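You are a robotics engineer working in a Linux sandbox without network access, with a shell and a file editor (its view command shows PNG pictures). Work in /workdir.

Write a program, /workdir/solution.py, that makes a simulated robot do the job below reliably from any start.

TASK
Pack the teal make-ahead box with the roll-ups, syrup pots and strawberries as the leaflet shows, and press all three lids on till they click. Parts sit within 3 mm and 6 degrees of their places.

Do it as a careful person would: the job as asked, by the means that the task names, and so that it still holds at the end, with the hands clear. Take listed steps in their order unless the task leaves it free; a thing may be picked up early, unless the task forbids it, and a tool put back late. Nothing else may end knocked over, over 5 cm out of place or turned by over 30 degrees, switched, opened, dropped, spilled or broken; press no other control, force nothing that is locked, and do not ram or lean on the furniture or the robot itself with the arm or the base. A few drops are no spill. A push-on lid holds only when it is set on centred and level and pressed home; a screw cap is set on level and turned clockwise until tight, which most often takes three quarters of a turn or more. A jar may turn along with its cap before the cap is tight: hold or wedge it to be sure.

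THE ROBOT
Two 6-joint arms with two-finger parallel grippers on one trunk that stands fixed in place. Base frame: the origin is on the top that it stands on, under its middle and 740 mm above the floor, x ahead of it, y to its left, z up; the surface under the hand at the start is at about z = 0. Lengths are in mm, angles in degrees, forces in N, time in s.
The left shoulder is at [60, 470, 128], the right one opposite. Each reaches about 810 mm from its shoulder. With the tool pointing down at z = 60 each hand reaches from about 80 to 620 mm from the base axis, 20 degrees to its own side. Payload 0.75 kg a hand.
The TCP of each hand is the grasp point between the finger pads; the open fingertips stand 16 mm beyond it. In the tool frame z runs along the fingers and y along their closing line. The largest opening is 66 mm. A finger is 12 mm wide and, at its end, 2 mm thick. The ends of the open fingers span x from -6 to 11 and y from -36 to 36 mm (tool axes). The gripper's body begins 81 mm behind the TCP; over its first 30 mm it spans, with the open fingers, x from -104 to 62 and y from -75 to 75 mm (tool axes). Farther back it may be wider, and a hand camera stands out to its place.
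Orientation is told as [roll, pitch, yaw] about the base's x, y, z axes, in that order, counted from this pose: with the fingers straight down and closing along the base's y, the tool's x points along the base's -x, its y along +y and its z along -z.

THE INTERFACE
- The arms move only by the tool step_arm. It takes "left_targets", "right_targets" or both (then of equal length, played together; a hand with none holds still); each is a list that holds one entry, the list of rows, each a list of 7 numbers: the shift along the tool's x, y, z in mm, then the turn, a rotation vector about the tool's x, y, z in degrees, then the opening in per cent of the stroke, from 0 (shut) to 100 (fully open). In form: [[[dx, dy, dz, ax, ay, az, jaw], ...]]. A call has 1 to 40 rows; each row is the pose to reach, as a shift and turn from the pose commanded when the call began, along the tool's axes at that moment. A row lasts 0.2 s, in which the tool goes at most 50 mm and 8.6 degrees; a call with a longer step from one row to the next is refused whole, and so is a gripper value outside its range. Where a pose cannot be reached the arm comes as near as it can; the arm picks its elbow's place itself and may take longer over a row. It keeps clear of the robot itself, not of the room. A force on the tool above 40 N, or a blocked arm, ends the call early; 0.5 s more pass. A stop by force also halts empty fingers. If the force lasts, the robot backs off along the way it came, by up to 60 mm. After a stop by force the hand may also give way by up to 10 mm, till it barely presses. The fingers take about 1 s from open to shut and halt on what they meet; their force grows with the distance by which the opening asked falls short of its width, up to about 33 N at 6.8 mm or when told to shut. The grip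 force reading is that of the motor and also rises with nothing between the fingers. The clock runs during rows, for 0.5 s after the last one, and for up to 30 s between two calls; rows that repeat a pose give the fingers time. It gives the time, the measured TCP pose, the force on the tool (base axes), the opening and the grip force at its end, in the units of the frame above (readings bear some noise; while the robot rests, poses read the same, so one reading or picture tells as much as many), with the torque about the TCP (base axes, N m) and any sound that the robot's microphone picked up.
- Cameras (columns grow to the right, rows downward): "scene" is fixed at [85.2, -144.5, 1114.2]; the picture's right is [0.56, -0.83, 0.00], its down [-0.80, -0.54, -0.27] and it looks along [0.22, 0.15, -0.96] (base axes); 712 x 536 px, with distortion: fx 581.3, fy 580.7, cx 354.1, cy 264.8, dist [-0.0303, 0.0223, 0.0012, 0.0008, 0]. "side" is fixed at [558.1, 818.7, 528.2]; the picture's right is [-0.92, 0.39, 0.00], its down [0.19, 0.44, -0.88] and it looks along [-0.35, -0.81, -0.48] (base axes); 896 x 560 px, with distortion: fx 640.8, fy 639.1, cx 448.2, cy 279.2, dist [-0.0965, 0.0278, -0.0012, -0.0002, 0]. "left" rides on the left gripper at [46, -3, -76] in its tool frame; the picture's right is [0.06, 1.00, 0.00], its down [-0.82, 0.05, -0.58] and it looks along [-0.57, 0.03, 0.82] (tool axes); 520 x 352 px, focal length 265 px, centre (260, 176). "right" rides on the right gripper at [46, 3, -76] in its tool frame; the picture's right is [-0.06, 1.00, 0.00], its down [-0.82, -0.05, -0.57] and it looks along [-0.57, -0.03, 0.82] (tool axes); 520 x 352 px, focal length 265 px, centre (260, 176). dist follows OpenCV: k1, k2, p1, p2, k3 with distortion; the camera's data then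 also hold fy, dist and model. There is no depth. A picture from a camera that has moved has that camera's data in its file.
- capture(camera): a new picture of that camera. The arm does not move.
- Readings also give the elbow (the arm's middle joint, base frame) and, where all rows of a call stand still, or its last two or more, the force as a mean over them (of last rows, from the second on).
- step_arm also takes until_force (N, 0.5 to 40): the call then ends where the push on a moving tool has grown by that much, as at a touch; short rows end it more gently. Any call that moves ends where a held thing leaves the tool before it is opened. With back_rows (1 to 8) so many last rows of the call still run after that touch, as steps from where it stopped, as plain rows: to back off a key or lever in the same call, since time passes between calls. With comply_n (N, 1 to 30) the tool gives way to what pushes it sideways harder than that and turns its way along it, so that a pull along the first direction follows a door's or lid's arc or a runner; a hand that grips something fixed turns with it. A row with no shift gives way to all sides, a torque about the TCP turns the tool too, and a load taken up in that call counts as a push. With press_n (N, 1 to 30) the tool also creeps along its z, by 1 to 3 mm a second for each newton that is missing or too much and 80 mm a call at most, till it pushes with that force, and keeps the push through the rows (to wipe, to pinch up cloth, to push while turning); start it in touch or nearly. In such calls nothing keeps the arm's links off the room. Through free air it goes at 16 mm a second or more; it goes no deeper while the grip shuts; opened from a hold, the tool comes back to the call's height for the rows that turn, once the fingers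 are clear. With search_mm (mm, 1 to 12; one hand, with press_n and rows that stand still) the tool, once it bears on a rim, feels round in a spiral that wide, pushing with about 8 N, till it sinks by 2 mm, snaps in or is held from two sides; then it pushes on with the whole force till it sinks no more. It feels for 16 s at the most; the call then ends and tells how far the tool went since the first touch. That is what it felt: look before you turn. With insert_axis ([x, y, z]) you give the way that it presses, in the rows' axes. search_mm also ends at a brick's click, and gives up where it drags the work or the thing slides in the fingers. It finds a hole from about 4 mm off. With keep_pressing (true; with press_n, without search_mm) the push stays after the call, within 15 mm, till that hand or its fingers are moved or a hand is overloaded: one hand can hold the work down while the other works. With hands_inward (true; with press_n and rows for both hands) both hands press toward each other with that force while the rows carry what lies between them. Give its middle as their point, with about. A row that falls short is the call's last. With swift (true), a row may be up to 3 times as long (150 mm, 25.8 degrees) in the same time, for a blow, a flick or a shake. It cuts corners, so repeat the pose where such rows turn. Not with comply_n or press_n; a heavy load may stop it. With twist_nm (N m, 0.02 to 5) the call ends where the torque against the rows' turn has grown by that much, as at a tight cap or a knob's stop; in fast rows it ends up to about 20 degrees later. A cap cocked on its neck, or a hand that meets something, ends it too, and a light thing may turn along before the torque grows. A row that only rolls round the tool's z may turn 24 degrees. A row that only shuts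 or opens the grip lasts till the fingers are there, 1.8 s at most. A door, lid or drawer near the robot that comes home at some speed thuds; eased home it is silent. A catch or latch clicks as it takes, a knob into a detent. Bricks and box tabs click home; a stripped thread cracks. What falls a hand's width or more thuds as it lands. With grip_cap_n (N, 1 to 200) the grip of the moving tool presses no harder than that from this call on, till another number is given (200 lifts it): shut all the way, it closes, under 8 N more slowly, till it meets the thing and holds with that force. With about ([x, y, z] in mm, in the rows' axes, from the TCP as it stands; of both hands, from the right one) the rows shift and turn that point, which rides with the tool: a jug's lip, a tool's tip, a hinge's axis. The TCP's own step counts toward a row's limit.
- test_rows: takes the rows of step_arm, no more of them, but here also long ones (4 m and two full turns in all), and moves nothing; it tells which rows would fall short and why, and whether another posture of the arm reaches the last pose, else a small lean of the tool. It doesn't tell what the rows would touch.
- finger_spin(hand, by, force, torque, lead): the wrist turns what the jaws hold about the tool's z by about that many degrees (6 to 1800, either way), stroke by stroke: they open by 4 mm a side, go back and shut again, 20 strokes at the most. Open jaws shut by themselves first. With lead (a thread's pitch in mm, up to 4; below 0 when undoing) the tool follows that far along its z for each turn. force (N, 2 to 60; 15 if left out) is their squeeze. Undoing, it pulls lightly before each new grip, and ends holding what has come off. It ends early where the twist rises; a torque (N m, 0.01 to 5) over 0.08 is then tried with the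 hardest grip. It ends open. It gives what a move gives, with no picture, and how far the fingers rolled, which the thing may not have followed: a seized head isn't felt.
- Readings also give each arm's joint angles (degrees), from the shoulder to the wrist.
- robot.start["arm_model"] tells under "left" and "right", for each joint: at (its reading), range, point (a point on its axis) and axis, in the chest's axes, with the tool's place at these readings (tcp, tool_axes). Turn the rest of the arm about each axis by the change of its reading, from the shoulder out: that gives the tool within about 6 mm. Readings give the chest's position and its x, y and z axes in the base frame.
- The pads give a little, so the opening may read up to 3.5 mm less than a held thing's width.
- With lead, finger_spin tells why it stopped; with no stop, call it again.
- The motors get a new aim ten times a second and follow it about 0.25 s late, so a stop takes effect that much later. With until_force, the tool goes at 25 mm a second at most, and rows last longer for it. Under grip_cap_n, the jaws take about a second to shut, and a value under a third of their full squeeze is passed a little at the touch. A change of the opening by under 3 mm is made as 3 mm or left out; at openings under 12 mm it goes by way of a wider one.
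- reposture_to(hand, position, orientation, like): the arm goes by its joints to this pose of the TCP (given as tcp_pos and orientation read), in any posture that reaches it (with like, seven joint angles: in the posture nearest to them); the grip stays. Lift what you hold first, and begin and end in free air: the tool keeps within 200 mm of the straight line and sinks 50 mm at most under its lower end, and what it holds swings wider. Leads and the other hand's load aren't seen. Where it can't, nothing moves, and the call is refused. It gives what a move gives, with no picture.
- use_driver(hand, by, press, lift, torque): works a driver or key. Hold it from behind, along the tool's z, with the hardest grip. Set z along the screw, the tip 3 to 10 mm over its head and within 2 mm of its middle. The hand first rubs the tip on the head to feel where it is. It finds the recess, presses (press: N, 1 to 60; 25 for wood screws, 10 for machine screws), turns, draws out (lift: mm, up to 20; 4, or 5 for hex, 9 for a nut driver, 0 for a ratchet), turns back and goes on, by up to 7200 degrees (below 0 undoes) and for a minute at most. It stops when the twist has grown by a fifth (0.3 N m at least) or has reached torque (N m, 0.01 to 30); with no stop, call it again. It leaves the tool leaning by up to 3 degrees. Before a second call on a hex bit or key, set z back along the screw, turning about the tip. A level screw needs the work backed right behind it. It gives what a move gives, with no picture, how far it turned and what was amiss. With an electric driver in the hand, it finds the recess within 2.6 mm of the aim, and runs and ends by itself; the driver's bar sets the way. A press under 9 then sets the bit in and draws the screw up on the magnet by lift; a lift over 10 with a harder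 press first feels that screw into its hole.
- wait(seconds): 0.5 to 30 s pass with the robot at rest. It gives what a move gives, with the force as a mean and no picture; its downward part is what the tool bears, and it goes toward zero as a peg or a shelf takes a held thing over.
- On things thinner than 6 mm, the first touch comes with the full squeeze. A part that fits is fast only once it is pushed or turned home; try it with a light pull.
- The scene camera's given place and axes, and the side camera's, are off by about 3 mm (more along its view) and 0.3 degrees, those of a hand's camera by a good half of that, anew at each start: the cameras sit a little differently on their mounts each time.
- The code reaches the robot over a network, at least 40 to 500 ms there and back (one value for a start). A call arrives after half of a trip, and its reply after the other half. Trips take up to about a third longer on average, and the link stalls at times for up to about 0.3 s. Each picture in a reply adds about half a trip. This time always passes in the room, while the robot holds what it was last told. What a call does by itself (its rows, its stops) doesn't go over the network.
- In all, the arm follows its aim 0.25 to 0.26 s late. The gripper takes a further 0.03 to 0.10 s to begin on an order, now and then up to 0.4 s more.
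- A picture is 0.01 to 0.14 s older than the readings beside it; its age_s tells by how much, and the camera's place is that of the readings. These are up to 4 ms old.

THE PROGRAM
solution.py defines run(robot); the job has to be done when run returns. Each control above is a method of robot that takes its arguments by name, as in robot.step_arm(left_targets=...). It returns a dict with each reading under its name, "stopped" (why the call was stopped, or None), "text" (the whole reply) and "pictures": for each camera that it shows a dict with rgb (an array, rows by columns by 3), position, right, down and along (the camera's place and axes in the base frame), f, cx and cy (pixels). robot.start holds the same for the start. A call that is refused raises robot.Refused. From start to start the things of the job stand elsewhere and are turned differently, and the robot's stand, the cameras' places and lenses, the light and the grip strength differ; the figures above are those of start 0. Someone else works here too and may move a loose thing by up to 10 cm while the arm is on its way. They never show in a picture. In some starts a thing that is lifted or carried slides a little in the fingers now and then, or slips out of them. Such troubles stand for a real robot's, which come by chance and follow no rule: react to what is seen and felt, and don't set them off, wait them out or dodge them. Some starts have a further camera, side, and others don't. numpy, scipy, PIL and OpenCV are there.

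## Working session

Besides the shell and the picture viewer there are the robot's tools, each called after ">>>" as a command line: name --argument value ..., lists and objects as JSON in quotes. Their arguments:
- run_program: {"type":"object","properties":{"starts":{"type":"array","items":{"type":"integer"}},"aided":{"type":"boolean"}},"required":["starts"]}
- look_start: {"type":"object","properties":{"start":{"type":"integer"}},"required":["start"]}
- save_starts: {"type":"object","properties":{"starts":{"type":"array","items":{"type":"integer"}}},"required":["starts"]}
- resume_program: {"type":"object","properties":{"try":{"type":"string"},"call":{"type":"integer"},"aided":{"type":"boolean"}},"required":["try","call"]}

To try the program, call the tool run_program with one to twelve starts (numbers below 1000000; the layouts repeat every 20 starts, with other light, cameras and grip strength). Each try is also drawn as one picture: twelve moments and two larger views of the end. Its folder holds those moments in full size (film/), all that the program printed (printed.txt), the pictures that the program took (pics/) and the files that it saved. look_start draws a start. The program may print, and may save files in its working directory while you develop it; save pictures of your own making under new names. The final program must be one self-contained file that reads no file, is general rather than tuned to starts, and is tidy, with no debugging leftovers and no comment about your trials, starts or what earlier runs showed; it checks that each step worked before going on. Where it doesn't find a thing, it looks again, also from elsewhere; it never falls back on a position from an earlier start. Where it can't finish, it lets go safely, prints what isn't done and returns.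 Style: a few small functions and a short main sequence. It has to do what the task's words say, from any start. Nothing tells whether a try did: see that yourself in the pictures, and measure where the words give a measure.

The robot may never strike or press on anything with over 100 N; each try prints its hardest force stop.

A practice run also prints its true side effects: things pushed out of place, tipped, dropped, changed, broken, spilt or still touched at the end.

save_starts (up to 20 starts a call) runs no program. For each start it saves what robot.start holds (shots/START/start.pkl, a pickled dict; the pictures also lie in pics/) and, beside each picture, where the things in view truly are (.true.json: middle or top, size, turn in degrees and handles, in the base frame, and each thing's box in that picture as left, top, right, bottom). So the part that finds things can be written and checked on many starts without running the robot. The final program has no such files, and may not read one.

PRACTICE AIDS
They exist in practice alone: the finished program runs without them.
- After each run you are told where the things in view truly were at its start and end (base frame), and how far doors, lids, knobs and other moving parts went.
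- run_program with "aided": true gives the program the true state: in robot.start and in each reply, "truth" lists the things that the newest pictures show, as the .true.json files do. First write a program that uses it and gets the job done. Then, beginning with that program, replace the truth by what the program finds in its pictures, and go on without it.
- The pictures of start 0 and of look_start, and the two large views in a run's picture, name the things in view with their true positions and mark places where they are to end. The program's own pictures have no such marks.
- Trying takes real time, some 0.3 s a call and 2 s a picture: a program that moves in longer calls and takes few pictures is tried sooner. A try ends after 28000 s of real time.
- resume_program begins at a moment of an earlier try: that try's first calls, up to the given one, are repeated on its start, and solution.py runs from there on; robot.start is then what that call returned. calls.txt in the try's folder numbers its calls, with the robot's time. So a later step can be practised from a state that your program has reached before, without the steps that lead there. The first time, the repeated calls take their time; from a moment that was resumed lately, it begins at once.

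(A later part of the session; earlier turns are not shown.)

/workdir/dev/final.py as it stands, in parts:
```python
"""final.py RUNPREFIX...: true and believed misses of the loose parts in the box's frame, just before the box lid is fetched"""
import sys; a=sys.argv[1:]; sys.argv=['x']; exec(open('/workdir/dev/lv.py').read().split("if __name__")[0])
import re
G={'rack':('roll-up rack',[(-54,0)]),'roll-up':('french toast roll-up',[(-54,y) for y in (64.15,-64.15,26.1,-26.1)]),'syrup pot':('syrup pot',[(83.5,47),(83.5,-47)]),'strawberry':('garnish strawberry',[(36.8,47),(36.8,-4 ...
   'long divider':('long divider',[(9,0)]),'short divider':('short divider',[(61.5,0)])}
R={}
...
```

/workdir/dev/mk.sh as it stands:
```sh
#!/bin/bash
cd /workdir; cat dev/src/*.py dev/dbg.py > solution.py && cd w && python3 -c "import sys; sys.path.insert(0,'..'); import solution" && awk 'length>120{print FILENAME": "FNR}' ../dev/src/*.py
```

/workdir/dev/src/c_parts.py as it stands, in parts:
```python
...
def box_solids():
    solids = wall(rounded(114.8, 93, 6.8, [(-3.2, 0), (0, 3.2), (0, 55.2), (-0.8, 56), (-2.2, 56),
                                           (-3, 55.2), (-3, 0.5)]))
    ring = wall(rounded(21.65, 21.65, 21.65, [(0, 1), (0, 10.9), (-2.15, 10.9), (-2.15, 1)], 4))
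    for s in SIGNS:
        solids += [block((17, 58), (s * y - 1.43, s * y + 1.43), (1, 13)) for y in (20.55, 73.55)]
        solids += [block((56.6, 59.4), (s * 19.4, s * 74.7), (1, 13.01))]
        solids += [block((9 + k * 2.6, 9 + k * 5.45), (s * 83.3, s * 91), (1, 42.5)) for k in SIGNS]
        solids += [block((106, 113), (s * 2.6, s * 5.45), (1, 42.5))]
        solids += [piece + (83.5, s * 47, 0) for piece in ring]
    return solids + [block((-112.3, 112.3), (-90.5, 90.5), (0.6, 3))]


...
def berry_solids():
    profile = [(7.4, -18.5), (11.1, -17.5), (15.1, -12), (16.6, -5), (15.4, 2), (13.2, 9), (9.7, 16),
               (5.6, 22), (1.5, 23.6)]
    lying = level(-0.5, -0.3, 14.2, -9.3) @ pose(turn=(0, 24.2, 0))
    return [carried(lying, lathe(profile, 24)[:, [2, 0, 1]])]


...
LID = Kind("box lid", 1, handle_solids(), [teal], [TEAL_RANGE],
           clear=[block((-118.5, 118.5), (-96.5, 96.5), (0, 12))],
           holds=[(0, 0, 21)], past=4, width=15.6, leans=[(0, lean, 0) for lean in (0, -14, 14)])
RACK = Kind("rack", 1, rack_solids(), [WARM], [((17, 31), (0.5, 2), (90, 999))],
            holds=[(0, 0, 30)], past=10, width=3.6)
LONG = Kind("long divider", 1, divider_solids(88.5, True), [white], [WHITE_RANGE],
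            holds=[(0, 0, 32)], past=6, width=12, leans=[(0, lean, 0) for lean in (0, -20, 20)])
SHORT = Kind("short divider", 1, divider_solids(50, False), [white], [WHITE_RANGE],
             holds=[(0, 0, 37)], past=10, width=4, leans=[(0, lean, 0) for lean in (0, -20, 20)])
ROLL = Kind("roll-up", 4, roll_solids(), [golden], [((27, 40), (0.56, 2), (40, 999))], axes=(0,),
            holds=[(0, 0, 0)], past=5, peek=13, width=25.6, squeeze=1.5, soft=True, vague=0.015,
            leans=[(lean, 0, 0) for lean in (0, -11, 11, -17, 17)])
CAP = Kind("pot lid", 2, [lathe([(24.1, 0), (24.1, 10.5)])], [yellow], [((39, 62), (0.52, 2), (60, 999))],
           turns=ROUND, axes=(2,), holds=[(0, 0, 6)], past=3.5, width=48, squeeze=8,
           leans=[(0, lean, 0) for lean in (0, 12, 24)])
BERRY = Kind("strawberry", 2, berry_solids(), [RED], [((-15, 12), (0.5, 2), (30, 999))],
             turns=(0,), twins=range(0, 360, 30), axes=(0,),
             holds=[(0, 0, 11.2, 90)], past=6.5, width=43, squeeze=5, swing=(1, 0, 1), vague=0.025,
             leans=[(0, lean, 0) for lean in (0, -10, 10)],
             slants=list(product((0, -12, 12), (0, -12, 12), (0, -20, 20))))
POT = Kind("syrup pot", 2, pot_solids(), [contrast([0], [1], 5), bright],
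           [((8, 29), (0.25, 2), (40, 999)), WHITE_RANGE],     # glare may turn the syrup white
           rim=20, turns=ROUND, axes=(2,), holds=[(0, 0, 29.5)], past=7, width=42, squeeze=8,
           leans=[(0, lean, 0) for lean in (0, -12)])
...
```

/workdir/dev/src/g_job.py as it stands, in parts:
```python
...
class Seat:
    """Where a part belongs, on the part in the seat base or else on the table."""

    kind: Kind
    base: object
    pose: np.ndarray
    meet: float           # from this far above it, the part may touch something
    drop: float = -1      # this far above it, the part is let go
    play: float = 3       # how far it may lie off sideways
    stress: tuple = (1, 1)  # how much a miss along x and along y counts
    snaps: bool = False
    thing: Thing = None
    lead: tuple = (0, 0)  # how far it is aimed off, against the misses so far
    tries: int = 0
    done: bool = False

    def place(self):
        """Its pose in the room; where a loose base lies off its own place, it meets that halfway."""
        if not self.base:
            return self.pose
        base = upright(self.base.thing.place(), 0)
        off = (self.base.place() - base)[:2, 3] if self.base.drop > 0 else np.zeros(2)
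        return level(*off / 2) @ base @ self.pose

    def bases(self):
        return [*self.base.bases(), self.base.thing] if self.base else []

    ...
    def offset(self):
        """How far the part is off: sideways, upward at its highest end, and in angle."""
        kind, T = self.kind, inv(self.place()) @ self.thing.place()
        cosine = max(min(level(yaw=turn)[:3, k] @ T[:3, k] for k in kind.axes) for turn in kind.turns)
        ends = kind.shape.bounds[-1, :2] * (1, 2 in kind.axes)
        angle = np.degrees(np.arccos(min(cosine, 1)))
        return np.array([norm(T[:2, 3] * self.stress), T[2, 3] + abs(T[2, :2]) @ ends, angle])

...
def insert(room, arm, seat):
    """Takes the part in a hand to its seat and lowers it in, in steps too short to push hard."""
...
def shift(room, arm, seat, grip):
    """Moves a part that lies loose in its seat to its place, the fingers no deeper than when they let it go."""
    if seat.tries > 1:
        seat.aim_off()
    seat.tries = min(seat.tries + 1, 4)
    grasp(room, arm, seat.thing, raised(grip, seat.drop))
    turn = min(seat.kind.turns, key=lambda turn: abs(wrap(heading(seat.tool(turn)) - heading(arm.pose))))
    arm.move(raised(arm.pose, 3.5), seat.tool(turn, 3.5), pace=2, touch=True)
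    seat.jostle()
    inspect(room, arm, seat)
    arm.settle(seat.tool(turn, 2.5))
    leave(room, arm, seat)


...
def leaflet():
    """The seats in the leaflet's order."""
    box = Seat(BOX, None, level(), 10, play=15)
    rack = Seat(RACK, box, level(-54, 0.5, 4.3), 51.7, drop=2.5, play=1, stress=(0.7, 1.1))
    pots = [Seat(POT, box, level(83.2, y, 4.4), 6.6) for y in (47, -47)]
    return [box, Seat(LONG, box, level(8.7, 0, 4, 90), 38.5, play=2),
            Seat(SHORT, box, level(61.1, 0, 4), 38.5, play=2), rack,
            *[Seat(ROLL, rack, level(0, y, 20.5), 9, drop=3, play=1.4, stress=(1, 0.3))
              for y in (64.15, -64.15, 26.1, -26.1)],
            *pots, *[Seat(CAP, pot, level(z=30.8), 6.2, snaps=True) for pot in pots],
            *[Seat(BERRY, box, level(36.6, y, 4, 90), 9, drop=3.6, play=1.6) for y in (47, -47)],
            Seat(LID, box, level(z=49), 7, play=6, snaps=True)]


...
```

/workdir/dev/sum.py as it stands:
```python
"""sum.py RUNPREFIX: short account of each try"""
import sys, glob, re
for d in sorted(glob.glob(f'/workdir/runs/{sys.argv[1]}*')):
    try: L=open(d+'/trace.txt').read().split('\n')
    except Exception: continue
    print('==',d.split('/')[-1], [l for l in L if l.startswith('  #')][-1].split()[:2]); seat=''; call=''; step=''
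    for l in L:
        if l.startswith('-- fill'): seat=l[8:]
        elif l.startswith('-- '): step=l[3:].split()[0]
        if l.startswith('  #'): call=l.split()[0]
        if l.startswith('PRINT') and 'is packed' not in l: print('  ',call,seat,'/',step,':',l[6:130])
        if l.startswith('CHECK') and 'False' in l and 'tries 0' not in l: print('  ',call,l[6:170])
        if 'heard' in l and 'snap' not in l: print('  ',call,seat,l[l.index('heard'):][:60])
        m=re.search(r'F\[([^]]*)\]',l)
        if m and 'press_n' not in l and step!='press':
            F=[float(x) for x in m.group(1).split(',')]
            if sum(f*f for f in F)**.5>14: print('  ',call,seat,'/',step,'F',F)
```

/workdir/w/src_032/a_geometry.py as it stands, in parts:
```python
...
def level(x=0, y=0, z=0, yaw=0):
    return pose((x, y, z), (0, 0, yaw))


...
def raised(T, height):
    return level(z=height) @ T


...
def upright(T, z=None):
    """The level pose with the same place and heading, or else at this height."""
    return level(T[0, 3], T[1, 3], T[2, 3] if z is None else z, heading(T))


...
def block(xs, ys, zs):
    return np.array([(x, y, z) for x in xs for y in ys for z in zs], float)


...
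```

View /workdir/w/s.png

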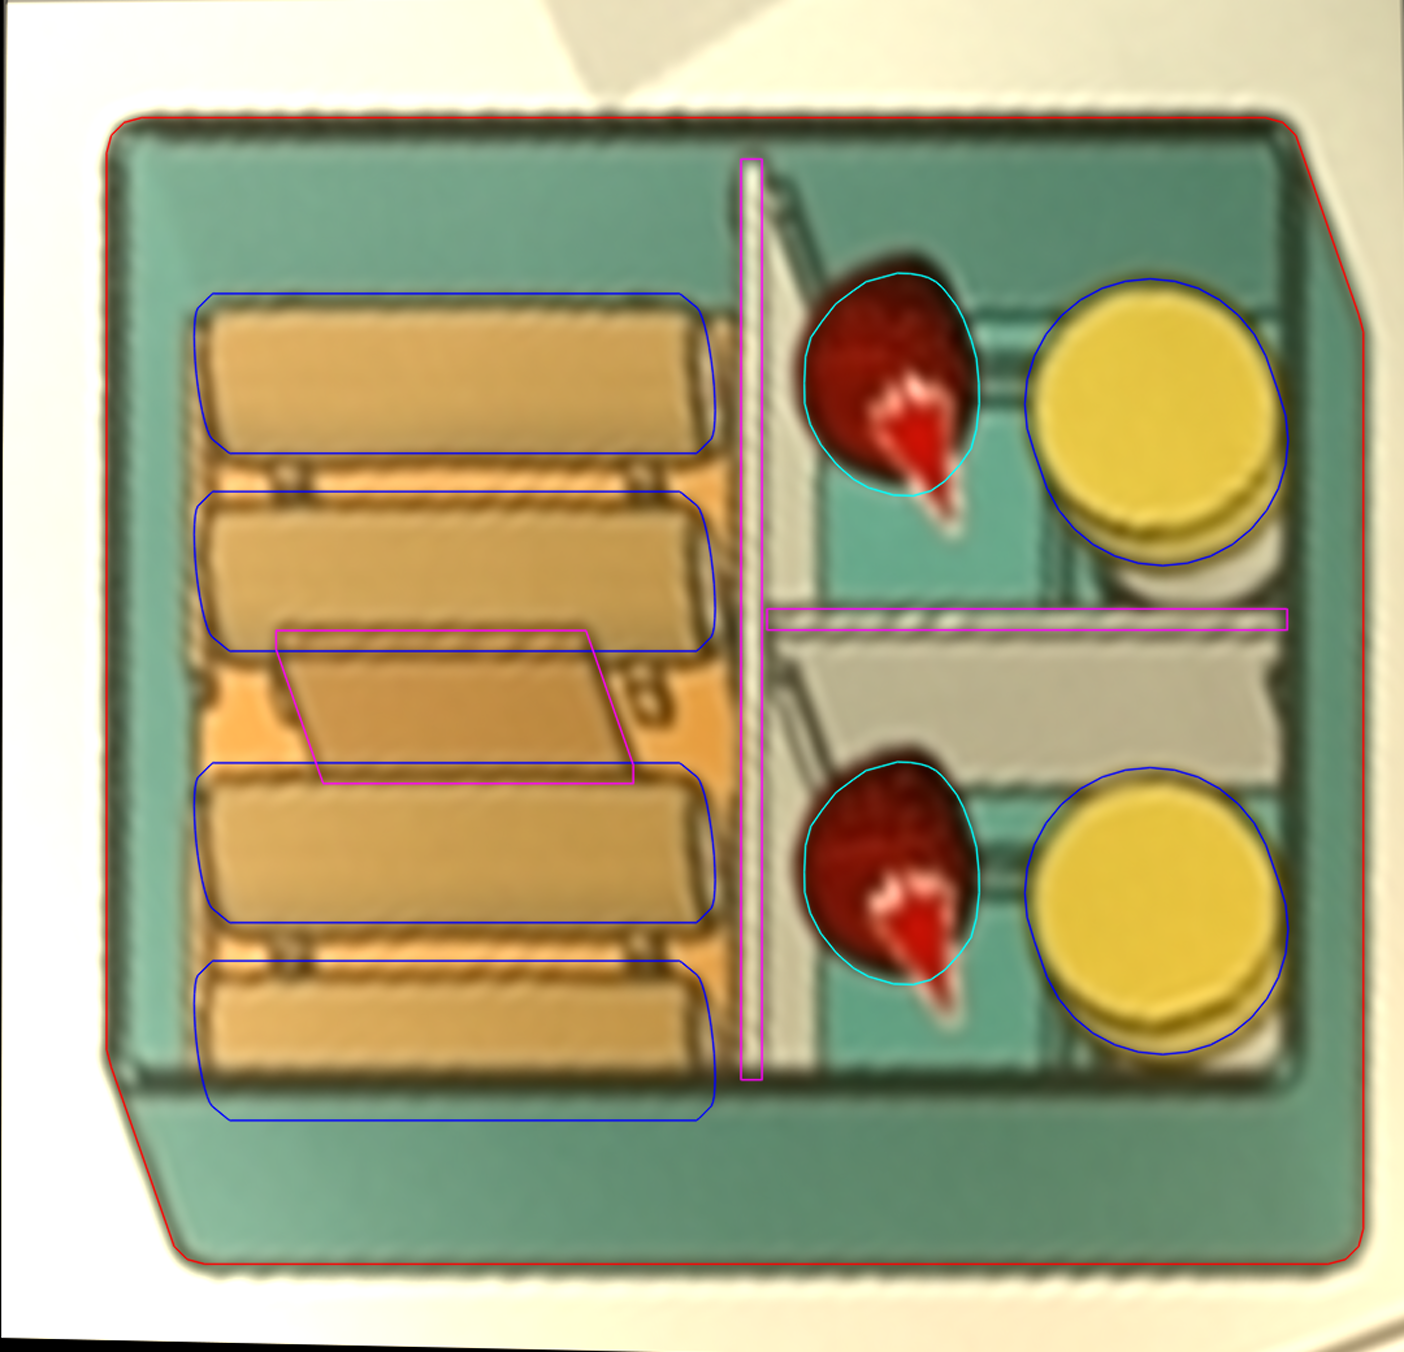

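```bash
cd /workdir && python3 - <<'EOF'
import sys; sys.path.insert(0,'/workdir/dev'); from ed import *
sub('c','block((9 + k * 2.6, 9 + k * 5.45)','block((8.1 + k * 2.6, 8.1 + k * 5.45)')
sub('c','(83.5, s * 47, 0)','(83.2, s * 47, 0)')
sub('c','level(-0.5, -0.3, 14.2, -9.3)','level(-0.95, -0.3, 14.2, -9.3)')
sub('g','''    play: float = 3       # how far it may lie off sideways
''','''    shy: float = 0        # how much higher than elsewhere the fingers take it here
    play: float = 3       # how far it may lie off sideways
''')
sub('g','''    """Moves a part that lies loose in its seat to its place, the fingers no deeper than when they let it go."""''','''    """Moves a part that lies loose in its seat to its place."""''')
sub('g','raised(grip, seat.drop))','raised(grip, seat.shy))')
cut('g','''    def place(self):
        """Its pose in the room''','''    def bases''','''    def leeway(self):
        """Half of the way from a loose base to its own place."""
        loose = self.base and self.base.drop > 0
        return (self.base.place() - self.base.thing.place())[:2, 3] / 2 if loose else np.zeros(2)

    def place(self):
        """Its pose in the room; where its base lies off its own place, it meets that halfway."""
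        if not self.base:
            return self.pose
        return level(*self.leeway()) @ upright(self.base.thing.place(), 0) @ self.pose

''')
sub('g','''        return np.array([norm(T[:2, 3] * self.stress), T[2, 3]''','''        aside = abs(T[:2, 3]) + abs(self.leeway() @ self.place()[:2, :2])
        return np.array([norm(aside * self.stress), T[2, 3]''')
cut('g','    rack = Seat(RACK','            Seat(LID','''    rack = Seat(RACK, box, level(-54.4, 0.3, 4.3), 51.7, drop=2.5, play=1, stress=(0.7, 1.1))
    pots = [Seat(POT, box, level(83, y, 4.4), 6.6) for y in (47, -47)]
    return [box, Seat(LONG, box, level(8, 0, 4, 90), 38.5, play=2),
            Seat(SHORT, box, level(60.9, 0, 4), 38.5, play=2), rack,
            *[Seat(ROLL, rack, level(0, y, 20.5), 9, drop=3, shy=3, play=1.8, stress=(1, 0.3))
              for y in (64.15, -64.15, 26.1, -26.1)],
            *pots, *[Seat(CAP, pot, level(z=30.8), 6.2, snaps=True) for pot in pots],
            *[Seat(BERRY, box, level(36.1, y, 4, 90), 9, drop=3.6, shy=6, play=2) for y in (47, -47)],
''')
EOF
sed -i 's/(36.8,47),(36.8,-47)/(36.1,47),(36.1,-47)/; s/(83.5,47),(83.5,-47)/(82.8,47),(82.8,-47)/; s/(9,0)/(8,0)/; s/(61.5,0)/(60.7,0)/; s/-54,/-54.3,/g' dev/final.py; grep -n "36.8\|83.5\|61.5\|-54" dev/score.py dev/sum.py; dev/mk.sh; cat dev/score.py
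```

```text
dev/score.py:3:G={'long divider':[(9,0,90)],'short divider':[(61.5,0,0)],'roll-up rack':[(-54,0,0)],'french toast roll-up':[(-54,y,0) for y in (64.15,-64.15,26.1,-26.1)],'syrup pot':[(83.5,47,None),(83.5,-47,None)],
dev/score.py:4:   'syrup pot lid':[(83.5,47,None),(83.5,-47,None)],'garnish strawberry':[(36.8,47,90),(36.8,-47,90)],'make-ahead box lid':[(0,0,0)]}
"""score.py RUNPREFIX: end errors of the parts in the box's frame, from the last truth of an aided run"""
import sys; a=sys.argv[1:]; sys.argv=['x']; exec(open('/workdir/dev/lv.py').read().split("if __name__")[0])
G={'long divider':[(9,0,90)],'short divider':[(61.5,0,0)],'roll-up rack':[(-54,0,0)],'french toast roll-up':[(-54,y,0) for y in (64.15,-64.15,26.1,-26.1)],'syrup pot':[(83.5,47,None),(83.5,-47,None)],
   'syrup pot lid':[(83.5,47,None),(83.5,-47,None)],'garnish strawberry':[(36.8,47,90),(36.8,-47,90)],'make-ahead box lid':[(0,0,0)]}
for pat in a:
  for f in sorted(glob.glob(f'/workdir/runs/{pat}*/log.pkl')):
    run=f.split('/')[-2]; L=[l for l in looks(run).values() if l['truth'] and any(t['name']=='make-ahead box' for t in l['truth'])]
    if not L: continue
    l=max(L[-6:],key=lambda l:len(l['truth'])); b=[t for t in l['truth'] if t['name']=='make-ahead box'][0]; B=inv(level(*b['centre'],b['yaw'])); s=''
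    for n,gs in G.items():
        s+=' '+n.split()[-1][:5]+':'
        for t in l['truth']:
            if t['name']==n:
                p=carried(B,t['centre']); g=min(gs,key=lambda g:norm(p[:2]-g[:2])); e=norm(p[:2]-g[:2]); y=0 if g[2] is None else wrap(t['yaw']-b['yaw']-g[2],180)
                s+=' %.1f'%e+('/%.0f°'%y if abs(y)>3.5 else '')+('!' if e>2.7 or abs(y)>5.5 else '')
    print(run,s)
```

```bash
cd /workdir && python3 - <<'EOF'
import sys; sys.path.insert(0,'/workdir/dev'); from ed import *
sub('g','level(60.9, 0, 4)','level(61.1, 0, 4)')
sub('g','drop=2.5, play=1,','drop=2.5, shy=2.5, play=1,')
EOF
sed -i 's/(36.8,/(36.1,/g; s/(83.5,/(82.8,/g; s/(9,0,90)/(8,0,90)/; s/(61.5,0,0)/(60.7,0,0)/; s/(-54,/(-54.3,/g' dev/score.py; dev/mk.sh
```

```text
(no output)
```

>>> run_program --starts '[83,84,85,86,87,88,89,90,91,92,93,94]' --aided true

```text
start 83: the program ran to its end; ended at 1000 s after 611 calls; force stops 0; side effects: none; picture: runs/039_start83/film.png
truly, at the start (base frame, mm): make-ahead box middle [363.0, -5.0, 28.0], turned -92.0 degrees; long divider middle [283.0, -260.0, 27.0], turned -90.0 degrees; short divider middle [243.0, -225.0, 27.0], turned -90.0 degrees; roll-up rack middle [410.0, 380.0, 24.0], turned -90.0 degrees; french toast roll-up middle [484.0, 225.0, 22.0], turned -90.0 degrees; french toast roll-up middle [428.0, 225.0, 22.0], turned -90.0 degrees; french toast roll-up middle [372.0, 225.0, 22.0], turned -90.0 degrees; french toast roll-up middle [316.0, 225.0, 22.0], turned -90.0 degrees; syrup pot middle [239.0, 432.0, 21.0], turned -100.0 degrees; garnish strawberry middle [253.0, 260.0, 21.0], turned -90.0 degrees; syrup pot middle [260.0, 335.0, 21.0], turned -90.0 degrees; garnish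 strawberry middle [253.0, 185.0, 21.0], turned -90.0 degrees; syrup pot lid middle [139.0, -303.0, 5.0], turned 36.0 degrees; syrup pot lid middle [255.0, -425.0, 9.0], turned -90.0 degrees; make-ahead box lid middle [415.0, -315.0, 18.0], turned -90.0 degrees; roll-up tray middle [365.0, 295.0, 9.0], turned -90.0 degrees
truly, at the end (base frame, mm): make-ahead box middle [196.0, 3.0, 28.0], turned -88.0 degrees; long divider middle [196.0, -5.0, 27.0], turned 2.0 degrees; short divider middle [199.0, -57.0, 27.0], turned -88.0 degrees; roll-up rack middle [195.0, 57.0, 24.0], turned -88.0 degrees; french toast roll-up middle [221.0, 58.0, 21.0], turned 92.0 degrees; french toast roll-up middle [169.0, 56.0, 21.0], turned -88.0 degrees; french toast roll-up middle [258.0, 59.0, 21.0], turned -89.0 degrees; french toast roll-up middle [130.0, 55.0, 21.0], turned -88.0 degrees; syrup pot middle [153.0, -82.0, 21.0], turned -135.0 degrees; garnish strawberry middle [152.0, -36.0, 20.0], turned 2.0 degrees; syrup pot middle [247.0, -78.0, 21.0], turned -74.0 degrees; garnish strawberry middle [245.0, -33.0, 20.0], turned 3.0 degrees; syrup pot lid middle [247.0, -78.0, 36.0], turned 68.0 degrees; syrup pot lid middle [153.0, -81.0, 36.0], turned -28.0 degrees; make-ahead box lid middle [197.0, 3.0, 63.0], turned -88.0 degrees; box lid tray middle [365.0, -315.0, 8.0], turned -90.0 degrees
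Setback: the syrup pot is not where it was
The box is packed and its three lids have clicked.

start 84: the program ran to its end; ended at 932 s after 577 calls; force stops 0; side effects: none; picture: runs/039_start84/film.png
truly, at the start (base frame, mm): make-ahead box middle [337.0, -18.0, 28.0], turned -92.0 degrees; long divider middle [283.0, -260.0, 27.0], turned -90.0 degrees; short divider middle [243.0, -225.0, 27.0], turned -90.0 degrees; roll-up rack middle [399.0, 349.0, 25.0], turned -87.0 degrees; french toast roll-up middle [484.0, 225.0, 22.0], turned -90.0 degrees; french toast roll-up middle [428.0, 225.0, 22.0], turned -90.0 degrees; french toast roll-up middle [372.0, 225.0, 22.0], turned -90.0 degrees; french toast roll-up middle [316.0, 225.0, 22.0], turned -90.0 degrees; syrup pot middle [269.0, 432.0, 21.0], turned 171.0 degrees; garnish strawberry middle [253.0, 260.0, 21.0], turned -90.0 degrees; syrup pot middle [260.0, 335.0, 21.0], turned -90.0 degrees; garnish strawberry middle [253.0, 185.0, 21.0], turned -90.0 degrees; syrup pot lid middle [110.0, -269.0, 5.0], turned -92.0 degrees; syrup pot lid middle [255.0, -425.0, 9.0], turned -90.0 degrees; make-ahead box lid middle [415.0, -315.0, 18.0], turned -90.0 degrees; roll-up tray middle [365.0, 295.0, 9.0], turned -90.0 degrees
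truly, at the end (base frame, mm): make-ahead box middle [189.0, 4.0, 28.0], turned -89.0 degrees; long divider middle [189.0, -4.0, 27.0], turned 1.0 degrees; short divider middle [190.0, -55.0, 27.0], turned -90.0 degrees; roll-up rack middle [188.0, 58.0, 24.0], turned -89.0 degrees; french toast roll-up middle [215.0, 58.0, 21.0], turned 91.0 degrees; french toast roll-up middle [164.0, 57.0, 21.0], turned -89.0 degrees; french toast roll-up middle [251.0, 58.0, 21.0], turned -89.0 degrees; french toast roll-up middle [124.0, 58.0, 21.0], turned -89.0 degrees; syrup pot middle [143.0, -80.0, 21.0], turned 97.0 degrees; garnish strawberry middle [143.0, -33.0, 20.0], turned 0.0 degrees; syrup pot middle [237.0, -77.0, 21.0], turned -89.0 degrees; garnish strawberry middle [236.0, -33.0, 20.0], turned 1.0 degrees; syrup pot lid middle [237.0, -77.0, 35.0], turned -47.0 degrees; syrup pot lid middle [143.0, -79.0, 36.0], turned -29.0 degrees; make-ahead box lid middle [189.0, 5.0, 63.0], turned -90.0 degrees; box lid tray middle [365.0, -315.0, 8.0], turned -90.0 degrees
The box is packed and its three lids have clicked.

start 85: the program ran to its end; ended at 720 s after 423 calls; force stops 0; side effects: bb roll0 broken; picture: runs/039_start85/film.png
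truly, at the start (base frame, mm): make-ahead box middle [294.0, -12.0, 28.0], turned -5.0 degrees; long divider middle [283.0, -260.0, 27.0], turned -90.0 degrees; short divider middle [243.0, -225.0, 27.0], turned -90.0 degrees; roll-up rack middle [410.0, 380.0, 24.0], turned -90.0 degrees; french toast roll-up middle [485.0, 254.0, 22.0], turned 108.0 degrees; french toast roll-up middle [430.0, 225.0, 22.0], turned -90.0 degrees; french toast roll-up middle [374.0, 225.0, 22.0], turned -90.0 degrees; french toast roll-up middle [318.0, 225.0, 22.0], turned -90.0 degrees; syrup pot middle [260.0, 410.0, 21.0], turned -90.0 degrees; garnish strawberry middle [253.0, 260.0, 21.0], turned -90.0 degrees; syrup pot middle [260.0, 335.0, 21.0], turned -90.0 degrees; garnish strawberry middle [253.0, 185.0, 21.0], turned -90.0 degrees; syrup pot lid middle [112.0, -308.0, 5.0], turned -100.0 degrees; syrup pot lid middle [255.0, -425.0, 9.0], turned -90.0 degrees; make-ahead box lid middle [415.0, -315.0, 18.0], turned -90.0 degrees; roll-up tray middle [365.0, 295.0, 9.0], turned -90.0 degrees
truly, at the end (base frame, mm): make-ahead box middle [199.0, 0.0, 28.0], turned -90.0 degrees; long divider middle [199.0, -8.0, 27.0], turned 0.0 degrees; short divider middle [199.0, -61.0, 27.0], turned -91.0 degrees; roll-up rack middle [199.0, 54.0, 24.0], turned -91.0 degrees; french toast roll-up middle [484.0, 249.0, 19.0], turned 88.0 degrees; french toast roll-up middle [174.0, 53.0, 21.0], turned -91.0 degrees; french toast roll-up middle [263.0, 52.0, 21.0], turned -91.0 degrees; french toast roll-up middle [136.0, 55.0, 21.0], turned -91.0 degrees; syrup pot middle [259.0, 410.0, 21.0], turned -90.0 degrees; garnish strawberry middle [251.0, 260.0, 21.0], turned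 -90.0 degrees; syrup pot middle [258.0, 335.0, 21.0], turned -90.0 degrees; garnish strawberry middle [251.0, 185.0, 21.0], turned -90.0 degrees; syrup pot lid middle [112.0, -308.0, 5.0], turned -100.0 degrees; syrup pot lid middle [255.0, -425.0, 9.0], turned -90.0 degrees; make-ahead box lid middle [415.0, -315.0, 18.0], turned -90.0 degrees; box lid tray middle [365.0, -315.0, 8.0], turned -90.0 degrees
Setback: the fingers have missed the roll-up
Setback: the fingers have missed the roll-up
Setback: the roll-up has tipped in the fingers
Setback: the fingers have missed the roll-up
Setback: the fingers have missed the roll-up
Setback: the fingers have missed the roll-up
Setback: the fingers have missed the roll-up
Setback: the fingers have missed the roll-up
Setback: the fingers have missed the roll-up
Setback: the fingers have missed the roll-up
Stopped: the roll-up could not be put in place
Not done: roll-up, syrup pot, syrup pot, pot lid, pot lid, strawberry, strawberry, box lid

start 86: the program ran to its end; ended at 1130 s after 689 calls; force stops 0; side effects: none; picture: runs/039_start86/film.png
truly, at the start (base frame, mm): make-ahead box middle [367.0, -14.0, 28.0], turned -90.0 degrees; long divider middle [113.0, -264.0, 23.0], turned -69.0 degrees; short divider middle [243.0, -225.0, 27.0], turned -90.0 degrees; roll-up rack middle [391.0, 386.0, 24.0], turned -86.0 degrees; french toast roll-up middle [475.0, 236.0, 22.0], turned -86.0 degrees; french toast roll-up middle [419.0, 232.0, 22.0], turned -86.0 degrees; french toast roll-up middle [363.0, 229.0, 22.0], turned -86.0 degrees; french toast roll-up middle [307.0, 225.0, 22.0], turned -86.0 degrees; syrup pot middle [240.0, 407.0, 21.0], turned -86.0 degrees; garnish strawberry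 middle [242.0, 256.0, 21.0], turned -86.0 degrees; syrup pot middle [264.0, 330.0, 21.0], turned -148.0 degrees; garnish strawberry middle [247.0, 182.0, 21.0], turned -86.0 degrees; syrup pot lid middle [245.0, -345.0, 9.0], turned -90.0 degrees; syrup pot lid middle [272.0, -441.0, 9.0], turned -143.0 degrees; make-ahead box lid middle [415.0, -315.0, 18.0], turned -90.0 degrees; roll-up tray middle [352.0, 298.0, 9.0], turned -86.0 degrees
truly, at the end (base frame, mm): make-ahead box middle [197.0, 4.0, 28.0], turned -90.0 degrees; long divider middle [197.0, -4.0, 27.0], turned 180.0 degrees; short divider middle [196.0, -56.0, 27.0], turned -91.0 degrees; roll-up rack middle [197.0, 58.0, 24.0], turned -90.0 degrees; french toast roll-up middle [223.0, 58.0, 21.0], turned -90.0 degrees; french toast roll-up middle [170.0, 59.0, 21.0], turned -90.0 degrees; french toast roll-up middle [261.0, 56.0, 21.0], turned -90.0 degrees; french toast roll-up middle [132.0, 58.0, 21.0], turned -90.0 degrees; syrup pot middle [150.0, -78.0, 21.0], turned -161.0 degrees; garnish strawberry middle [148.0, -29.0, 20.0], turned -8.0 degrees; syrup pot middle [244.0, -79.0, 21.0], turned -132.0 degrees; garnish strawberry middle [243.0, -33.0, 20.0], turned -1.0 degrees; syrup pot lid middle [244.0, -79.0, 36.0], turned -45.0 degrees; syrup pot lid middle [150.0, -78.0, 35.0], turned -83.0 degrees; make-ahead box lid middle [197.0, 4.0, 62.0], turned -90.0 degrees; box lid tray middle [365.0, -315.0, 8.0], turned -90.0 degrees
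Setback: the fingers do not get round the strawberry
Setback: the fingers do not get round the strawberry
The box is packed and its three lids have clicked.

start 87: the program ran to its end; ended at 895 s after 544 calls; force stops 0; side effects: none; picture: runs/039_start87/film.png
truly, at the start (base frame, mm): make-ahead box middle [305.0, 90.0, 28.0], turned -14.0 degrees; long divider middle [283.0, -160.0, 27.0], turned -90.0 degrees; short divider middle [243.0, -125.0, 27.0], turned -90.0 degrees; roll-up rack middle [400.0, 482.0, 24.0], turned -89.0 degrees; french toast roll-up middle [476.0, 328.0, 22.0], turned -89.0 degrees; french toast roll-up middle [420.0, 327.0, 22.0], turned -89.0 degrees; french toast roll-up middle [365.0, 326.0, 22.0], turned -89.0 degrees; french toast roll-up middle [309.0, 325.0, 22.0], turned -89.0 degrees; syrup pot middle [258.0, 528.0, 21.0], turned 100.0 degrees; garnish strawberry middle [245.0, 359.0, 21.0], turned -89.0 degrees; syrup pot middle [265.0, 439.0, 21.0], turned 130.0 degrees; garnish strawberry middle [246.0, 284.0, 21.0], turned -89.0 degrees; syrup pot lid middle [113.0, -170.0, 5.0], turned -68.0 degrees; syrup pot lid middle [276.0, -324.0, 9.0], turned 73.0 degrees; make-ahead box lid middle [415.0, -215.0, 18.0], turned -90.0 degrees; roll-up tray middle [357.0, 396.0, 9.0], turned -89.0 degrees
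truly, at the end (base frame, mm): make-ahead box middle [183.0, 74.0, 28.0], turned -89.0 degrees; long divider middle [183.0, 65.0, 27.0], turned -180.0 degrees; short divider middle [184.0, 12.0, 27.0], turned -89.0 degrees; roll-up rack middle [182.0, 129.0, 24.0], turned -89.0 degrees; french toast roll-up middle [208.0, 129.0, 21.0], turned -89.0 degrees; french toast roll-up middle [156.0, 128.0, 21.0], turned -89.0 degrees; french toast roll-up middle [246.0, 129.0, 21.0], turned -89.0 degrees; french toast roll-up middle [118.0, 128.0, 21.0], turned -89.0 degrees; syrup pot middle [137.0, -9.0, 21.0], turned -5.0 degrees; garnish strawberry middle [137.0, 37.0, 20.0], turned 1.0 degrees; syrup pot middle [230.0, -9.0, 21.0], turned 71.0 degrees; garnish strawberry middle [229.0, 37.0, 20.0], turned -1.0 degrees; syrup pot lid middle [230.0, -9.0, 36.0], turned -82.0 degrees; syrup pot lid middle [137.0, -9.0, 36.0], turned 113.0 degrees; make-ahead box lid middle [183.0, 74.0, 63.0], turned -89.0 degrees; roll-up tray middle [357.0, 396.0, 9.0], turned -89.0 degrees
The box is packed and its three lids have clicked.

start 88: the program ran to its end; ended at 1339 s after 607 calls; force stops 0; side effects: none; picture: runs/039_start88/film.png
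truly, at the start (base frame, mm): make-ahead box middle [363.0, -12.0, 28.0], turned -23.0 degrees; long divider middle [283.0, -260.0, 27.0], turned -90.0 degrees; short divider middle [243.0, -225.0, 27.0], turned -90.0 degrees; roll-up rack middle [410.0, 380.0, 24.0], turned -90.0 degrees; french toast roll-up middle [484.0, 225.0, 22.0], turned -90.0 degrees; french toast roll-up middle [428.0, 225.0, 22.0], turned -90.0 degrees; french toast roll-up middle [372.0, 225.0, 22.0], turned -90.0 degrees; french toast roll-up middle [316.0, 225.0, 22.0], turned -90.0 degrees; syrup pot middle [260.0, 410.0, 21.0], turned -90.0 degrees; garnish strawberry middle [253.0, 260.0, 21.0], turned -90.0 degrees; syrup pot middle [260.0, 335.0, 21.0], turned -90.0 degrees; garnish strawberry middle [253.0, 185.0, 21.0], turned -90.0 degrees; syrup pot lid middle [53.0, -272.0, 5.0], turned 47.0 degrees; syrup pot lid middle [255.0, -425.0, 9.0], turned -90.0 degrees; make-ahead box lid middle [415.0, -315.0, 18.0], turned -90.0 degrees; roll-up tray middle [365.0, 295.0, 9.0], turned -90.0 degrees
truly, at the end (base frame, mm): make-ahead box middle [191.0, 5.0, 28.0], turned -88.0 degrees; long divider middle [192.0, -3.0, 27.0], turned -178.0 degrees; short divider middle [193.0, -55.0, 27.0], turned -89.0 degrees; roll-up rack middle [191.0, 60.0, 24.0], turned -88.0 degrees; french toast roll-up middle [218.0, 60.0, 21.0], turned 92.0 degrees; french toast roll-up middle [165.0, 58.0, 21.0], turned -89.0 degrees; french toast roll-up middle [256.0, 61.0, 21.0], turned -89.0 degrees; french toast roll-up middle [127.0, 57.0, 21.0], turned -88.0 degrees; syrup pot middle [147.0, -80.0, 21.0], turned -155.0 degrees; garnish strawberry middle [156.0, -34.0, 21.0], turned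 -26.0 degrees; syrup pot middle [241.0, -77.0, 21.0], turned -89.0 degrees; garnish strawberry middle [239.0, -31.0, 20.0], turned 1.0 degrees; syrup pot lid middle [241.0, -76.0, 36.0], turned 63.0 degrees; syrup pot lid middle [147.0, -79.0, 36.0], turned -40.0 degrees; make-ahead box lid middle [415.0, -315.0, 18.0], turned -90.0 degrees; box lid tray middle [365.0, -315.0, 8.0], turned -90.0 degrees
Setback: stopped in row 14 (left hand): the held thing left the tool; the commanded pose is now the measured one
Setback: stopped in row 8 (left hand): the force on the tool changed by as much as was asked; the commanded pose now lies on the row's line, as far along as the tool got
Setback: the fingers do not get round the strawberry
Setback: the fingers have missed the strawberry
Setback: the strawberry is not where it was
Setback: stopped in row 8 (right hand): the force on the tool changed by as much as was asked; the commanded pose now lies on the row's line, as far along as the tool got
Setback: stopped in row 8 (right hand): the force on the tool changed by as much as was asked; the commanded pose now lies on the row's line, as far along as the tool got
Setback: stopped in row 8 (right hand): the force on the tool changed by as much as was asked; the commanded pose now lies on the row's line, as far along as the tool got
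Setback: stopped in row 8 (right hand): the force on the tool changed by as much as was asked; the commanded pose now lies on the row's line, as far along as the tool got
Setback: the fingers do not get round the strawberry
Stopped: the strawberry could not be put in place
Not done: strawberry, box lid

start 89: the program ran to its end; ended at 894 s after 550 calls; force stops 0; side effects: none; picture: runs/039_start89/film.png
truly, at the start (base frame, mm): make-ahead box middle [328.0, 100.0, 28.0], turned -89.0 degrees; long divider middle [283.0, -160.0, 27.0], turned -90.0 degrees; short divider middle [243.0, -125.0, 27.0], turned -90.0 degrees; roll-up rack middle [418.0, 449.0, 25.0], turned -97.0 degrees; french toast roll-up middle [484.0, 325.0, 22.0], turned -90.0 degrees; french toast roll-up middle [428.0, 325.0, 22.0], turned -90.0 degrees; french toast roll-up middle [372.0, 325.0, 22.0], turned -90.0 degrees; french toast roll-up middle [316.0, 325.0, 22.0], turned -90.0 degrees; syrup pot middle [260.0, 510.0, 21.0], turned -90.0 degrees; garnish strawberry middle [253.0, 360.0, 21.0], turned -90.0 degrees; syrup pot middle [260.0, 435.0, 21.0], turned -90.0 degrees; garnish strawberry middle [253.0, 285.0, 21.0], turned -90.0 degrees; syrup pot lid middle [140.0, -298.0, 5.0], turned -79.0 degrees; syrup pot lid middle [255.0, -325.0, 9.0], turned -90.0 degrees; make-ahead box lid middle [415.0, -215.0, 18.0], turned -90.0 degrees; roll-up tray middle [365.0, 395.0, 9.0], turned -90.0 degrees
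truly, at the end (base frame, mm): make-ahead box middle [198.0, 77.0, 28.0], turned -90.0 degrees; long divider middle [198.0, 69.0, 27.0], turned 180.0 degrees; short divider middle [198.0, 16.0, 27.0], turned -90.0 degrees; roll-up rack middle [197.0, 130.0, 24.0], turned -90.0 degrees; french toast roll-up middle [223.0, 132.0, 21.0], turned -90.0 degrees; french toast roll-up middle [172.0, 130.0, 21.0], turned -90.0 degrees; french toast roll-up middle [262.0, 131.0, 21.0], turned -90.0 degrees; french toast roll-up middle [133.0, 131.0, 21.0], turned -90.0 degrees; syrup pot middle [152.0, -5.0, 21.0], turned 167.0 degrees; garnish strawberry middle [152.0, 40.0, 20.0], turned 0.0 degrees; syrup pot middle [245.0, -7.0, 21.0], turned -150.0 degrees; garnish strawberry middle [244.0, 40.0, 20.0], turned 0.0 degrees; syrup pot lid middle [245.0, -7.0, 36.0], turned -34.0 degrees; syrup pot lid middle [152.0, -5.0, 35.0], turned -43.0 degrees; make-ahead box lid middle [198.0, 77.0, 62.0], turned -90.0 degrees; roll-up tray middle [365.0, 395.0, 9.0], turned -90.0 degrees
The box is packed and its three lids have clicked.

start 90: the program ran to its end; ended at 922 s after 557 calls; force stops 0; side effects: none; picture: runs/039_start90/film.png
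truly, at the start (base frame, mm): make-ahead box middle [344.0, 45.0, 28.0], turned -88.0 degrees; long divider middle [283.0, -210.0, 27.0], turned -90.0 degrees; short divider middle [243.0, -175.0, 27.0], turned -90.0 degrees; roll-up rack middle [410.0, 430.0, 24.0], turned -90.0 degrees; french toast roll-up middle [484.0, 275.0, 22.0], turned -90.0 degrees; french toast roll-up middle [428.0, 275.0, 22.0], turned -90.0 degrees; french toast roll-up middle [372.0, 275.0, 22.0], turned -90.0 degrees; french toast roll-up middle [316.0, 275.0, 22.0], turned -90.0 degrees; syrup pot middle [260.0, 460.0, 21.0], turned -90.0 degrees; garnish strawberry middle [253.0, 310.0, 21.0], turned -90.0 degrees; syrup pot middle [260.0, 385.0, 21.0], turned -90.0 degrees; garnish strawberry middle [253.0, 235.0, 21.0], turned -90.0 degrees; syrup pot lid middle [68.0, -238.0, 5.0], turned 120.0 degrees; syrup pot lid middle [249.0, -389.0, 9.0], turned 156.0 degrees; make-ahead box lid middle [415.0, -265.0, 18.0], turned -90.0 degrees; box lid tray middle [365.0, -265.0, 8.0], turned -90.0 degrees
truly, at the end (base frame, mm): make-ahead box middle [203.0, 28.0, 28.0], turned -90.0 degrees; long divider middle [202.0, 20.0, 27.0], turned 0.0 degrees; short divider middle [203.0, -32.0, 27.0], turned -89.0 degrees; roll-up rack middle [201.0, 83.0, 24.0], turned -90.0 degrees; french toast roll-up middle [226.0, 83.0, 21.0], turned -90.0 degrees; french toast roll-up middle [174.0, 83.0, 21.0], turned -90.0 degrees; french toast roll-up middle [266.0, 84.0, 21.0], turned -90.0 degrees; french toast roll-up middle [136.0, 82.0, 21.0], turned -90.0 degrees; syrup pot middle [156.0, -54.0, 21.0], turned 179.0 degrees; garnish strawberry middle [157.0, -9.0, 20.0], turned 0.0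 degrees; syrup pot middle [250.0, -54.0, 21.0], turned -105.0 degrees; garnish strawberry middle [249.0, -8.0, 20.0], turned 0.0 degrees; syrup pot lid middle [250.0, -54.0, 35.0], turned 44.0 degrees; syrup pot lid middle [156.0, -54.0, 36.0], turned -158.0 degrees; make-ahead box lid middle [202.0, 28.0, 63.0], turned -90.0 degrees; roll-up tray middle [365.0, 345.0, 9.0], turned -90.0 degrees
Setback: the pot lid is not where it was
The box is packed and its three lids have clicked.

start 91: the program ran to its end; ended at 1022 s after 661 calls; force stops 0; side effects: none; picture: runs/039_start91/film.png
truly, at the start (base frame, mm): make-ahead box middle [372.0, -2.0, 28.0], turned -97.0 degrees; long divider middle [283.0, -260.0, 27.0], turned -90.0 degrees; short divider middle [243.0, -225.0, 27.0], turned -90.0 degrees; roll-up rack middle [405.0, 398.0, 24.0], turned -89.0 degrees; french toast roll-up middle [481.0, 245.0, 22.0], turned -89.0 degrees; french toast roll-up middle [425.0, 244.0, 22.0], turned -89.0 degrees; french toast roll-up middle [369.0, 243.0, 22.0], turned -89.0 degrees; french toast roll-up middle [313.0, 242.0, 22.0], turned -89.0 degrees; syrup pot middle [254.0, 426.0, 21.0], turned -89.0 degrees; garnish strawberry middle [250.0, 275.0, 21.0], turned -89.0 degrees; syrup pot middle [275.0, 364.0, 21.0], turned -61.0 degrees; garnish strawberry middle [251.0, 201.0, 21.0], turned -89.0 degrees; syrup pot lid middle [59.0, -339.0, 5.0], turned 138.0 degrees; syrup pot lid middle [266.0, -430.0, 9.0], turned -121.0 degrees; make-ahead box lid middle [415.0, -315.0, 18.0], turned -90.0 degrees; roll-up tray middle [361.0, 313.0, 9.0], turned -89.0 degrees
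truly, at the end (base frame, mm): make-ahead box middle [195.0, 10.0, 28.0], turned -89.0 degrees; long divider middle [195.0, 2.0, 27.0], turned 1.0 degrees; short divider middle [195.0, -50.0, 27.0], turned -89.0 degrees; roll-up rack middle [195.0, 64.0, 24.0], turned -89.0 degrees; french toast roll-up middle [220.0, 66.0, 21.0], turned -89.0 degrees; french toast roll-up middle [168.0, 63.0, 21.0], turned -89.0 degrees; french toast roll-up middle [258.0, 66.0, 21.0], turned -89.0 degrees; french toast roll-up middle [132.0, 61.0, 21.0], turned -89.0 degrees; syrup pot middle [149.0, -72.0, 21.0], turned -163.0 degrees; garnish strawberry middle [149.0, -27.0, 20.0], turned 1.0 degrees; syrup pot middle [243.0, -71.0, 21.0], turned -76.0 degrees; garnish strawberry middle [242.0, -25.0, 20.0], turned 0.0 degrees; syrup pot lid middle [243.0, -71.0, 36.0], turned -177.0 degrees; syrup pot lid middle [149.0, -72.0, 35.0], turned -61.0 degrees; make-ahead box lid middle [195.0, 10.0, 62.0], turned -89.0 degrees; box lid tray middle [365.0, -315.0, 8.0], turned -90.0 degrees
Setback: the long divider has left the fingers
The box is packed and its three lids have clicked.

start 92: the program ran to its end; ended at 1176 s after 661 calls; force stops 0; side effects: none; picture: runs/039_start92/film.png
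truly, at the start (base frame, mm): make-ahead box middle [266.0, -34.0, 28.0], turned -7.0 degrees; long divider middle [283.0, -260.0, 27.0], turned -90.0 degrees; short divider middle [243.0, -225.0, 27.0], turned -90.0 degrees; roll-up rack middle [410.0, 380.0, 24.0], turned -90.0 degrees; french toast roll-up middle [484.0, 225.0, 22.0], turned -90.0 degrees; french toast roll-up middle [428.0, 225.0, 22.0], turned -90.0 degrees; french toast roll-up middle [372.0, 225.0, 22.0], turned -90.0 degrees; french toast roll-up middle [316.0, 225.0, 22.0], turned -90.0 degrees; syrup pot middle [260.0, 410.0, 21.0], turned -90.0 degrees; garnish strawberry middle [253.0, 260.0, 21.0], turned -90.0 degrees; syrup pot middle [260.0, 335.0, 21.0], turned -90.0 degrees; garnish strawberry middle [253.0, 185.0, 21.0], turned -90.0 degrees; syrup pot lid middle [135.0, -312.0, 5.0], turned -47.0 degrees; syrup pot lid middle [255.0, -425.0, 9.0], turned -90.0 degrees; make-ahead box lid middle [415.0, -315.0, 18.0], turned -90.0 degrees; roll-up tray middle [365.0, 295.0, 9.0], turned -90.0 degrees
truly, at the end (base frame, mm): make-ahead box middle [192.0, -30.0, 28.0], turned -91.0 degrees; long divider middle [192.0, -37.0, 27.0], turned -1.0 degrees; short divider middle [191.0, -90.0, 27.0], turned -91.0 degrees; roll-up rack middle [191.0, 25.0, 24.0], turned -91.0 degrees; french toast roll-up middle [218.0, 25.0, 21.0], turned -91.0 degrees; french toast roll-up middle [165.0, 26.0, 21.0], turned -91.0 degrees; french toast roll-up middle [255.0, 25.0, 21.0], turned -91.0 degrees; french toast roll-up middle [127.0, 27.0, 21.0], turned -91.0 degrees; syrup pot middle [144.0, -111.0, 21.0], turned -149.0 degrees; garnish strawberry middle [145.0, -65.0, 20.0], turned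 0.0 degrees; syrup pot middle [238.0, -113.0, 21.0], turned -77.0 degrees; garnish strawberry middle [239.0, -65.0, 20.0], turned -1.0 degrees; syrup pot lid middle [238.0, -113.0, 35.0], turned 28.0 degrees; syrup pot lid middle [144.0, -111.0, 35.0], turned -30.0 degrees; make-ahead box lid middle [192.0, -30.0, 63.0], turned -91.0 degrees; box lid tray middle [365.0, -315.0, 8.0], turned -90.0 degrees
Setback: the box is not where it was
Setback: the short divider goes in beside its slot
Setback: the short divider goes in beside its slot
Setback: the fingers have missed the pot lid
The box is packed and its three lids have clicked.

start 93: the program ran to its end; ended at 957 s after 574 calls; force stops 0; side effects: none; picture: runs/039_start93/film.png
truly, at the start (base frame, mm): make-ahead box middle [271.0, -3.0, 28.0], turned 164.0 degrees; long divider middle [283.0, -260.0, 27.0], turned -90.0 degrees; short divider middle [243.0, -225.0, 27.0], turned -90.0 degrees; roll-up rack middle [410.0, 380.0, 24.0], turned -90.0 degrees; french toast roll-up middle [484.0, 225.0, 22.0], turned -90.0 degrees; french toast roll-up middle [428.0, 225.0, 22.0], turned -90.0 degrees; french toast roll-up middle [372.0, 225.0, 22.0], turned -90.0 degrees; french toast roll-up middle [316.0, 225.0, 22.0], turned -90.0 degrees; syrup pot middle [260.0, 410.0, 21.0], turned -90.0 degrees; garnish strawberry middle [253.0, 260.0, 21.0], turned -90.0 degrees; syrup pot middle [260.0, 335.0, 21.0], turned -90.0 degrees; garnish strawberry middle [253.0, 185.0, 21.0], turned -90.0 degrees; syrup pot lid middle [98.0, -278.0, 5.0], turned -92.0 degrees; syrup pot lid middle [267.0, -443.0, 9.0], turned -104.0 degrees; make-ahead box lid middle [415.0, -315.0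, 18.0], turned -90.0 degrees; roll-up tray middle [365.0, 295.0, 9.0], turned -90.0 degrees
truly, at the end (base frame, mm): make-ahead box middle [197.0, 8.0, 28.0], turned -89.0 degrees; long divider middle [197.0, 0.0, 27.0], turned -179.0 degrees; short divider middle [198.0, -51.0, 27.0], turned -89.0 degrees; roll-up rack middle [197.0, 63.0, 24.0], turned -89.0 degrees; french toast roll-up middle [224.0, 62.0, 21.0], turned 91.0 degrees; french toast roll-up middle [171.0, 63.0, 21.0], turned -89.0 degrees; french toast roll-up middle [261.0, 64.0, 21.0], turned -89.0 degrees; french toast roll-up middle [133.0, 62.0, 21.0], turned -89.0 degrees; syrup pot middle [152.0, -75.0, 21.0], turned -134.0 degrees; garnish strawberry middle [152.0, -30.0, 20.0], turned 1.0 degrees; syrup pot middle [246.0, -73.0, 21.0], turned -74.0 degrees; garnish strawberry middle [244.0, -28.0, 20.0], turned -1.0 degrees; syrup pot lid middle [246.0, -73.0, 35.0], turned -50.0 degrees; syrup pot lid middle [152.0, -75.0, 35.0], turned -53.0 degrees; make-ahead box lid middle [197.0, 8.0, 63.0], turned -89.0 degrees; box lid tray middle [364.0, -315.0, 8.0], turned -90.0 degrees
Setback: the strawberry is not where it was
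Setback: stopped in row 6 (right hand): the held thing left the tool; the commanded pose is now the measured one
The box is packed and its three lids have clicked.

start 94: the program ran to its end; ended at 1007 s after 562 calls; force stops 0; side effects: none; picture: runs/039_start94/film.png
truly, at the start (base frame, mm): make-ahead box middle [345.0, 90.0, 28.0], turned -90.0 degrees; long divider middle [283.0, -160.0, 27.0], turned -90.0 degrees; short divider middle [243.0, -125.0, 27.0], turned -90.0 degrees; roll-up rack middle [410.0, 480.0, 24.0], turned -90.0 degrees; french toast roll-up middle [484.0, 325.0, 22.0], turned -90.0 degrees; french toast roll-up middle [428.0, 325.0, 22.0], turned -90.0 degrees; french toast roll-up middle [372.0, 325.0, 22.0], turned -90.0 degrees; french toast roll-up middle [316.0, 325.0, 22.0], turned -90.0 degrees; syrup pot middle [260.0, 510.0, 21.0], turned -90.0 degrees; garnish strawberry middle [253.0, 360.0, 21.0], turned -90.0 degrees; syrup pot middle [260.0, 435.0, 21.0], turned -90.0 degrees; garnish strawberry middle [253.0, 285.0, 21.0], turned -90.0 degrees; syrup pot lid middle [74.0, -246.0, 5.0], turned 179.0 degrees; syrup pot lid middle [255.0, -325.0, 9.0], turned -90.0 degrees; make-ahead box lid middle [415.0, -215.0, 18.0], turned -90.0 degrees; roll-up tray middle [365.0, 395.0, 9.0], turned -90.0 degrees
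truly, at the end (base frame, mm): make-ahead box middle [188.0, 82.0, 28.0], turned -89.0 degrees; long divider middle [189.0, 74.0, 27.0], turned -179.0 degrees; short divider middle [190.0, 22.0, 27.0], turned -89.0 degrees; roll-up rack middle [188.0, 136.0, 24.0], turned -89.0 degrees; french toast roll-up middle [215.0, 136.0, 21.0], turned -89.0 degrees; french toast roll-up middle [163.0, 136.0, 21.0], turned -89.0 degrees; french toast roll-up middle [253.0, 138.0, 21.0], turned -88.0 degrees; french toast roll-up middle [124.0, 135.0, 21.0], turned -88.0 degrees; syrup pot middle [143.0, -1.0, 21.0], turned 162.0 degrees; garnish strawberry middle [143.0, 44.0, 20.0], turned 1.0 degrees; syrup pot middle [237.0, 1.0, 21.0], turned -152.0 degrees; garnish strawberry middle [235.0, 46.0, 20.0], turned 0.0 degrees; syrup pot lid middle [237.0, 1.0, 35.0], turned -166.0 degrees; syrup pot lid middle [143.0, -1.0, 35.0], turned -44.0 degrees; make-ahead box lid middle [189.0, 82.0, 63.0], turned -89.0 degrees; roll-up tray middle [365.0, 395.0, 9.0], turned -90.0 degrees
The box is packed and its three lids have clicked.
```

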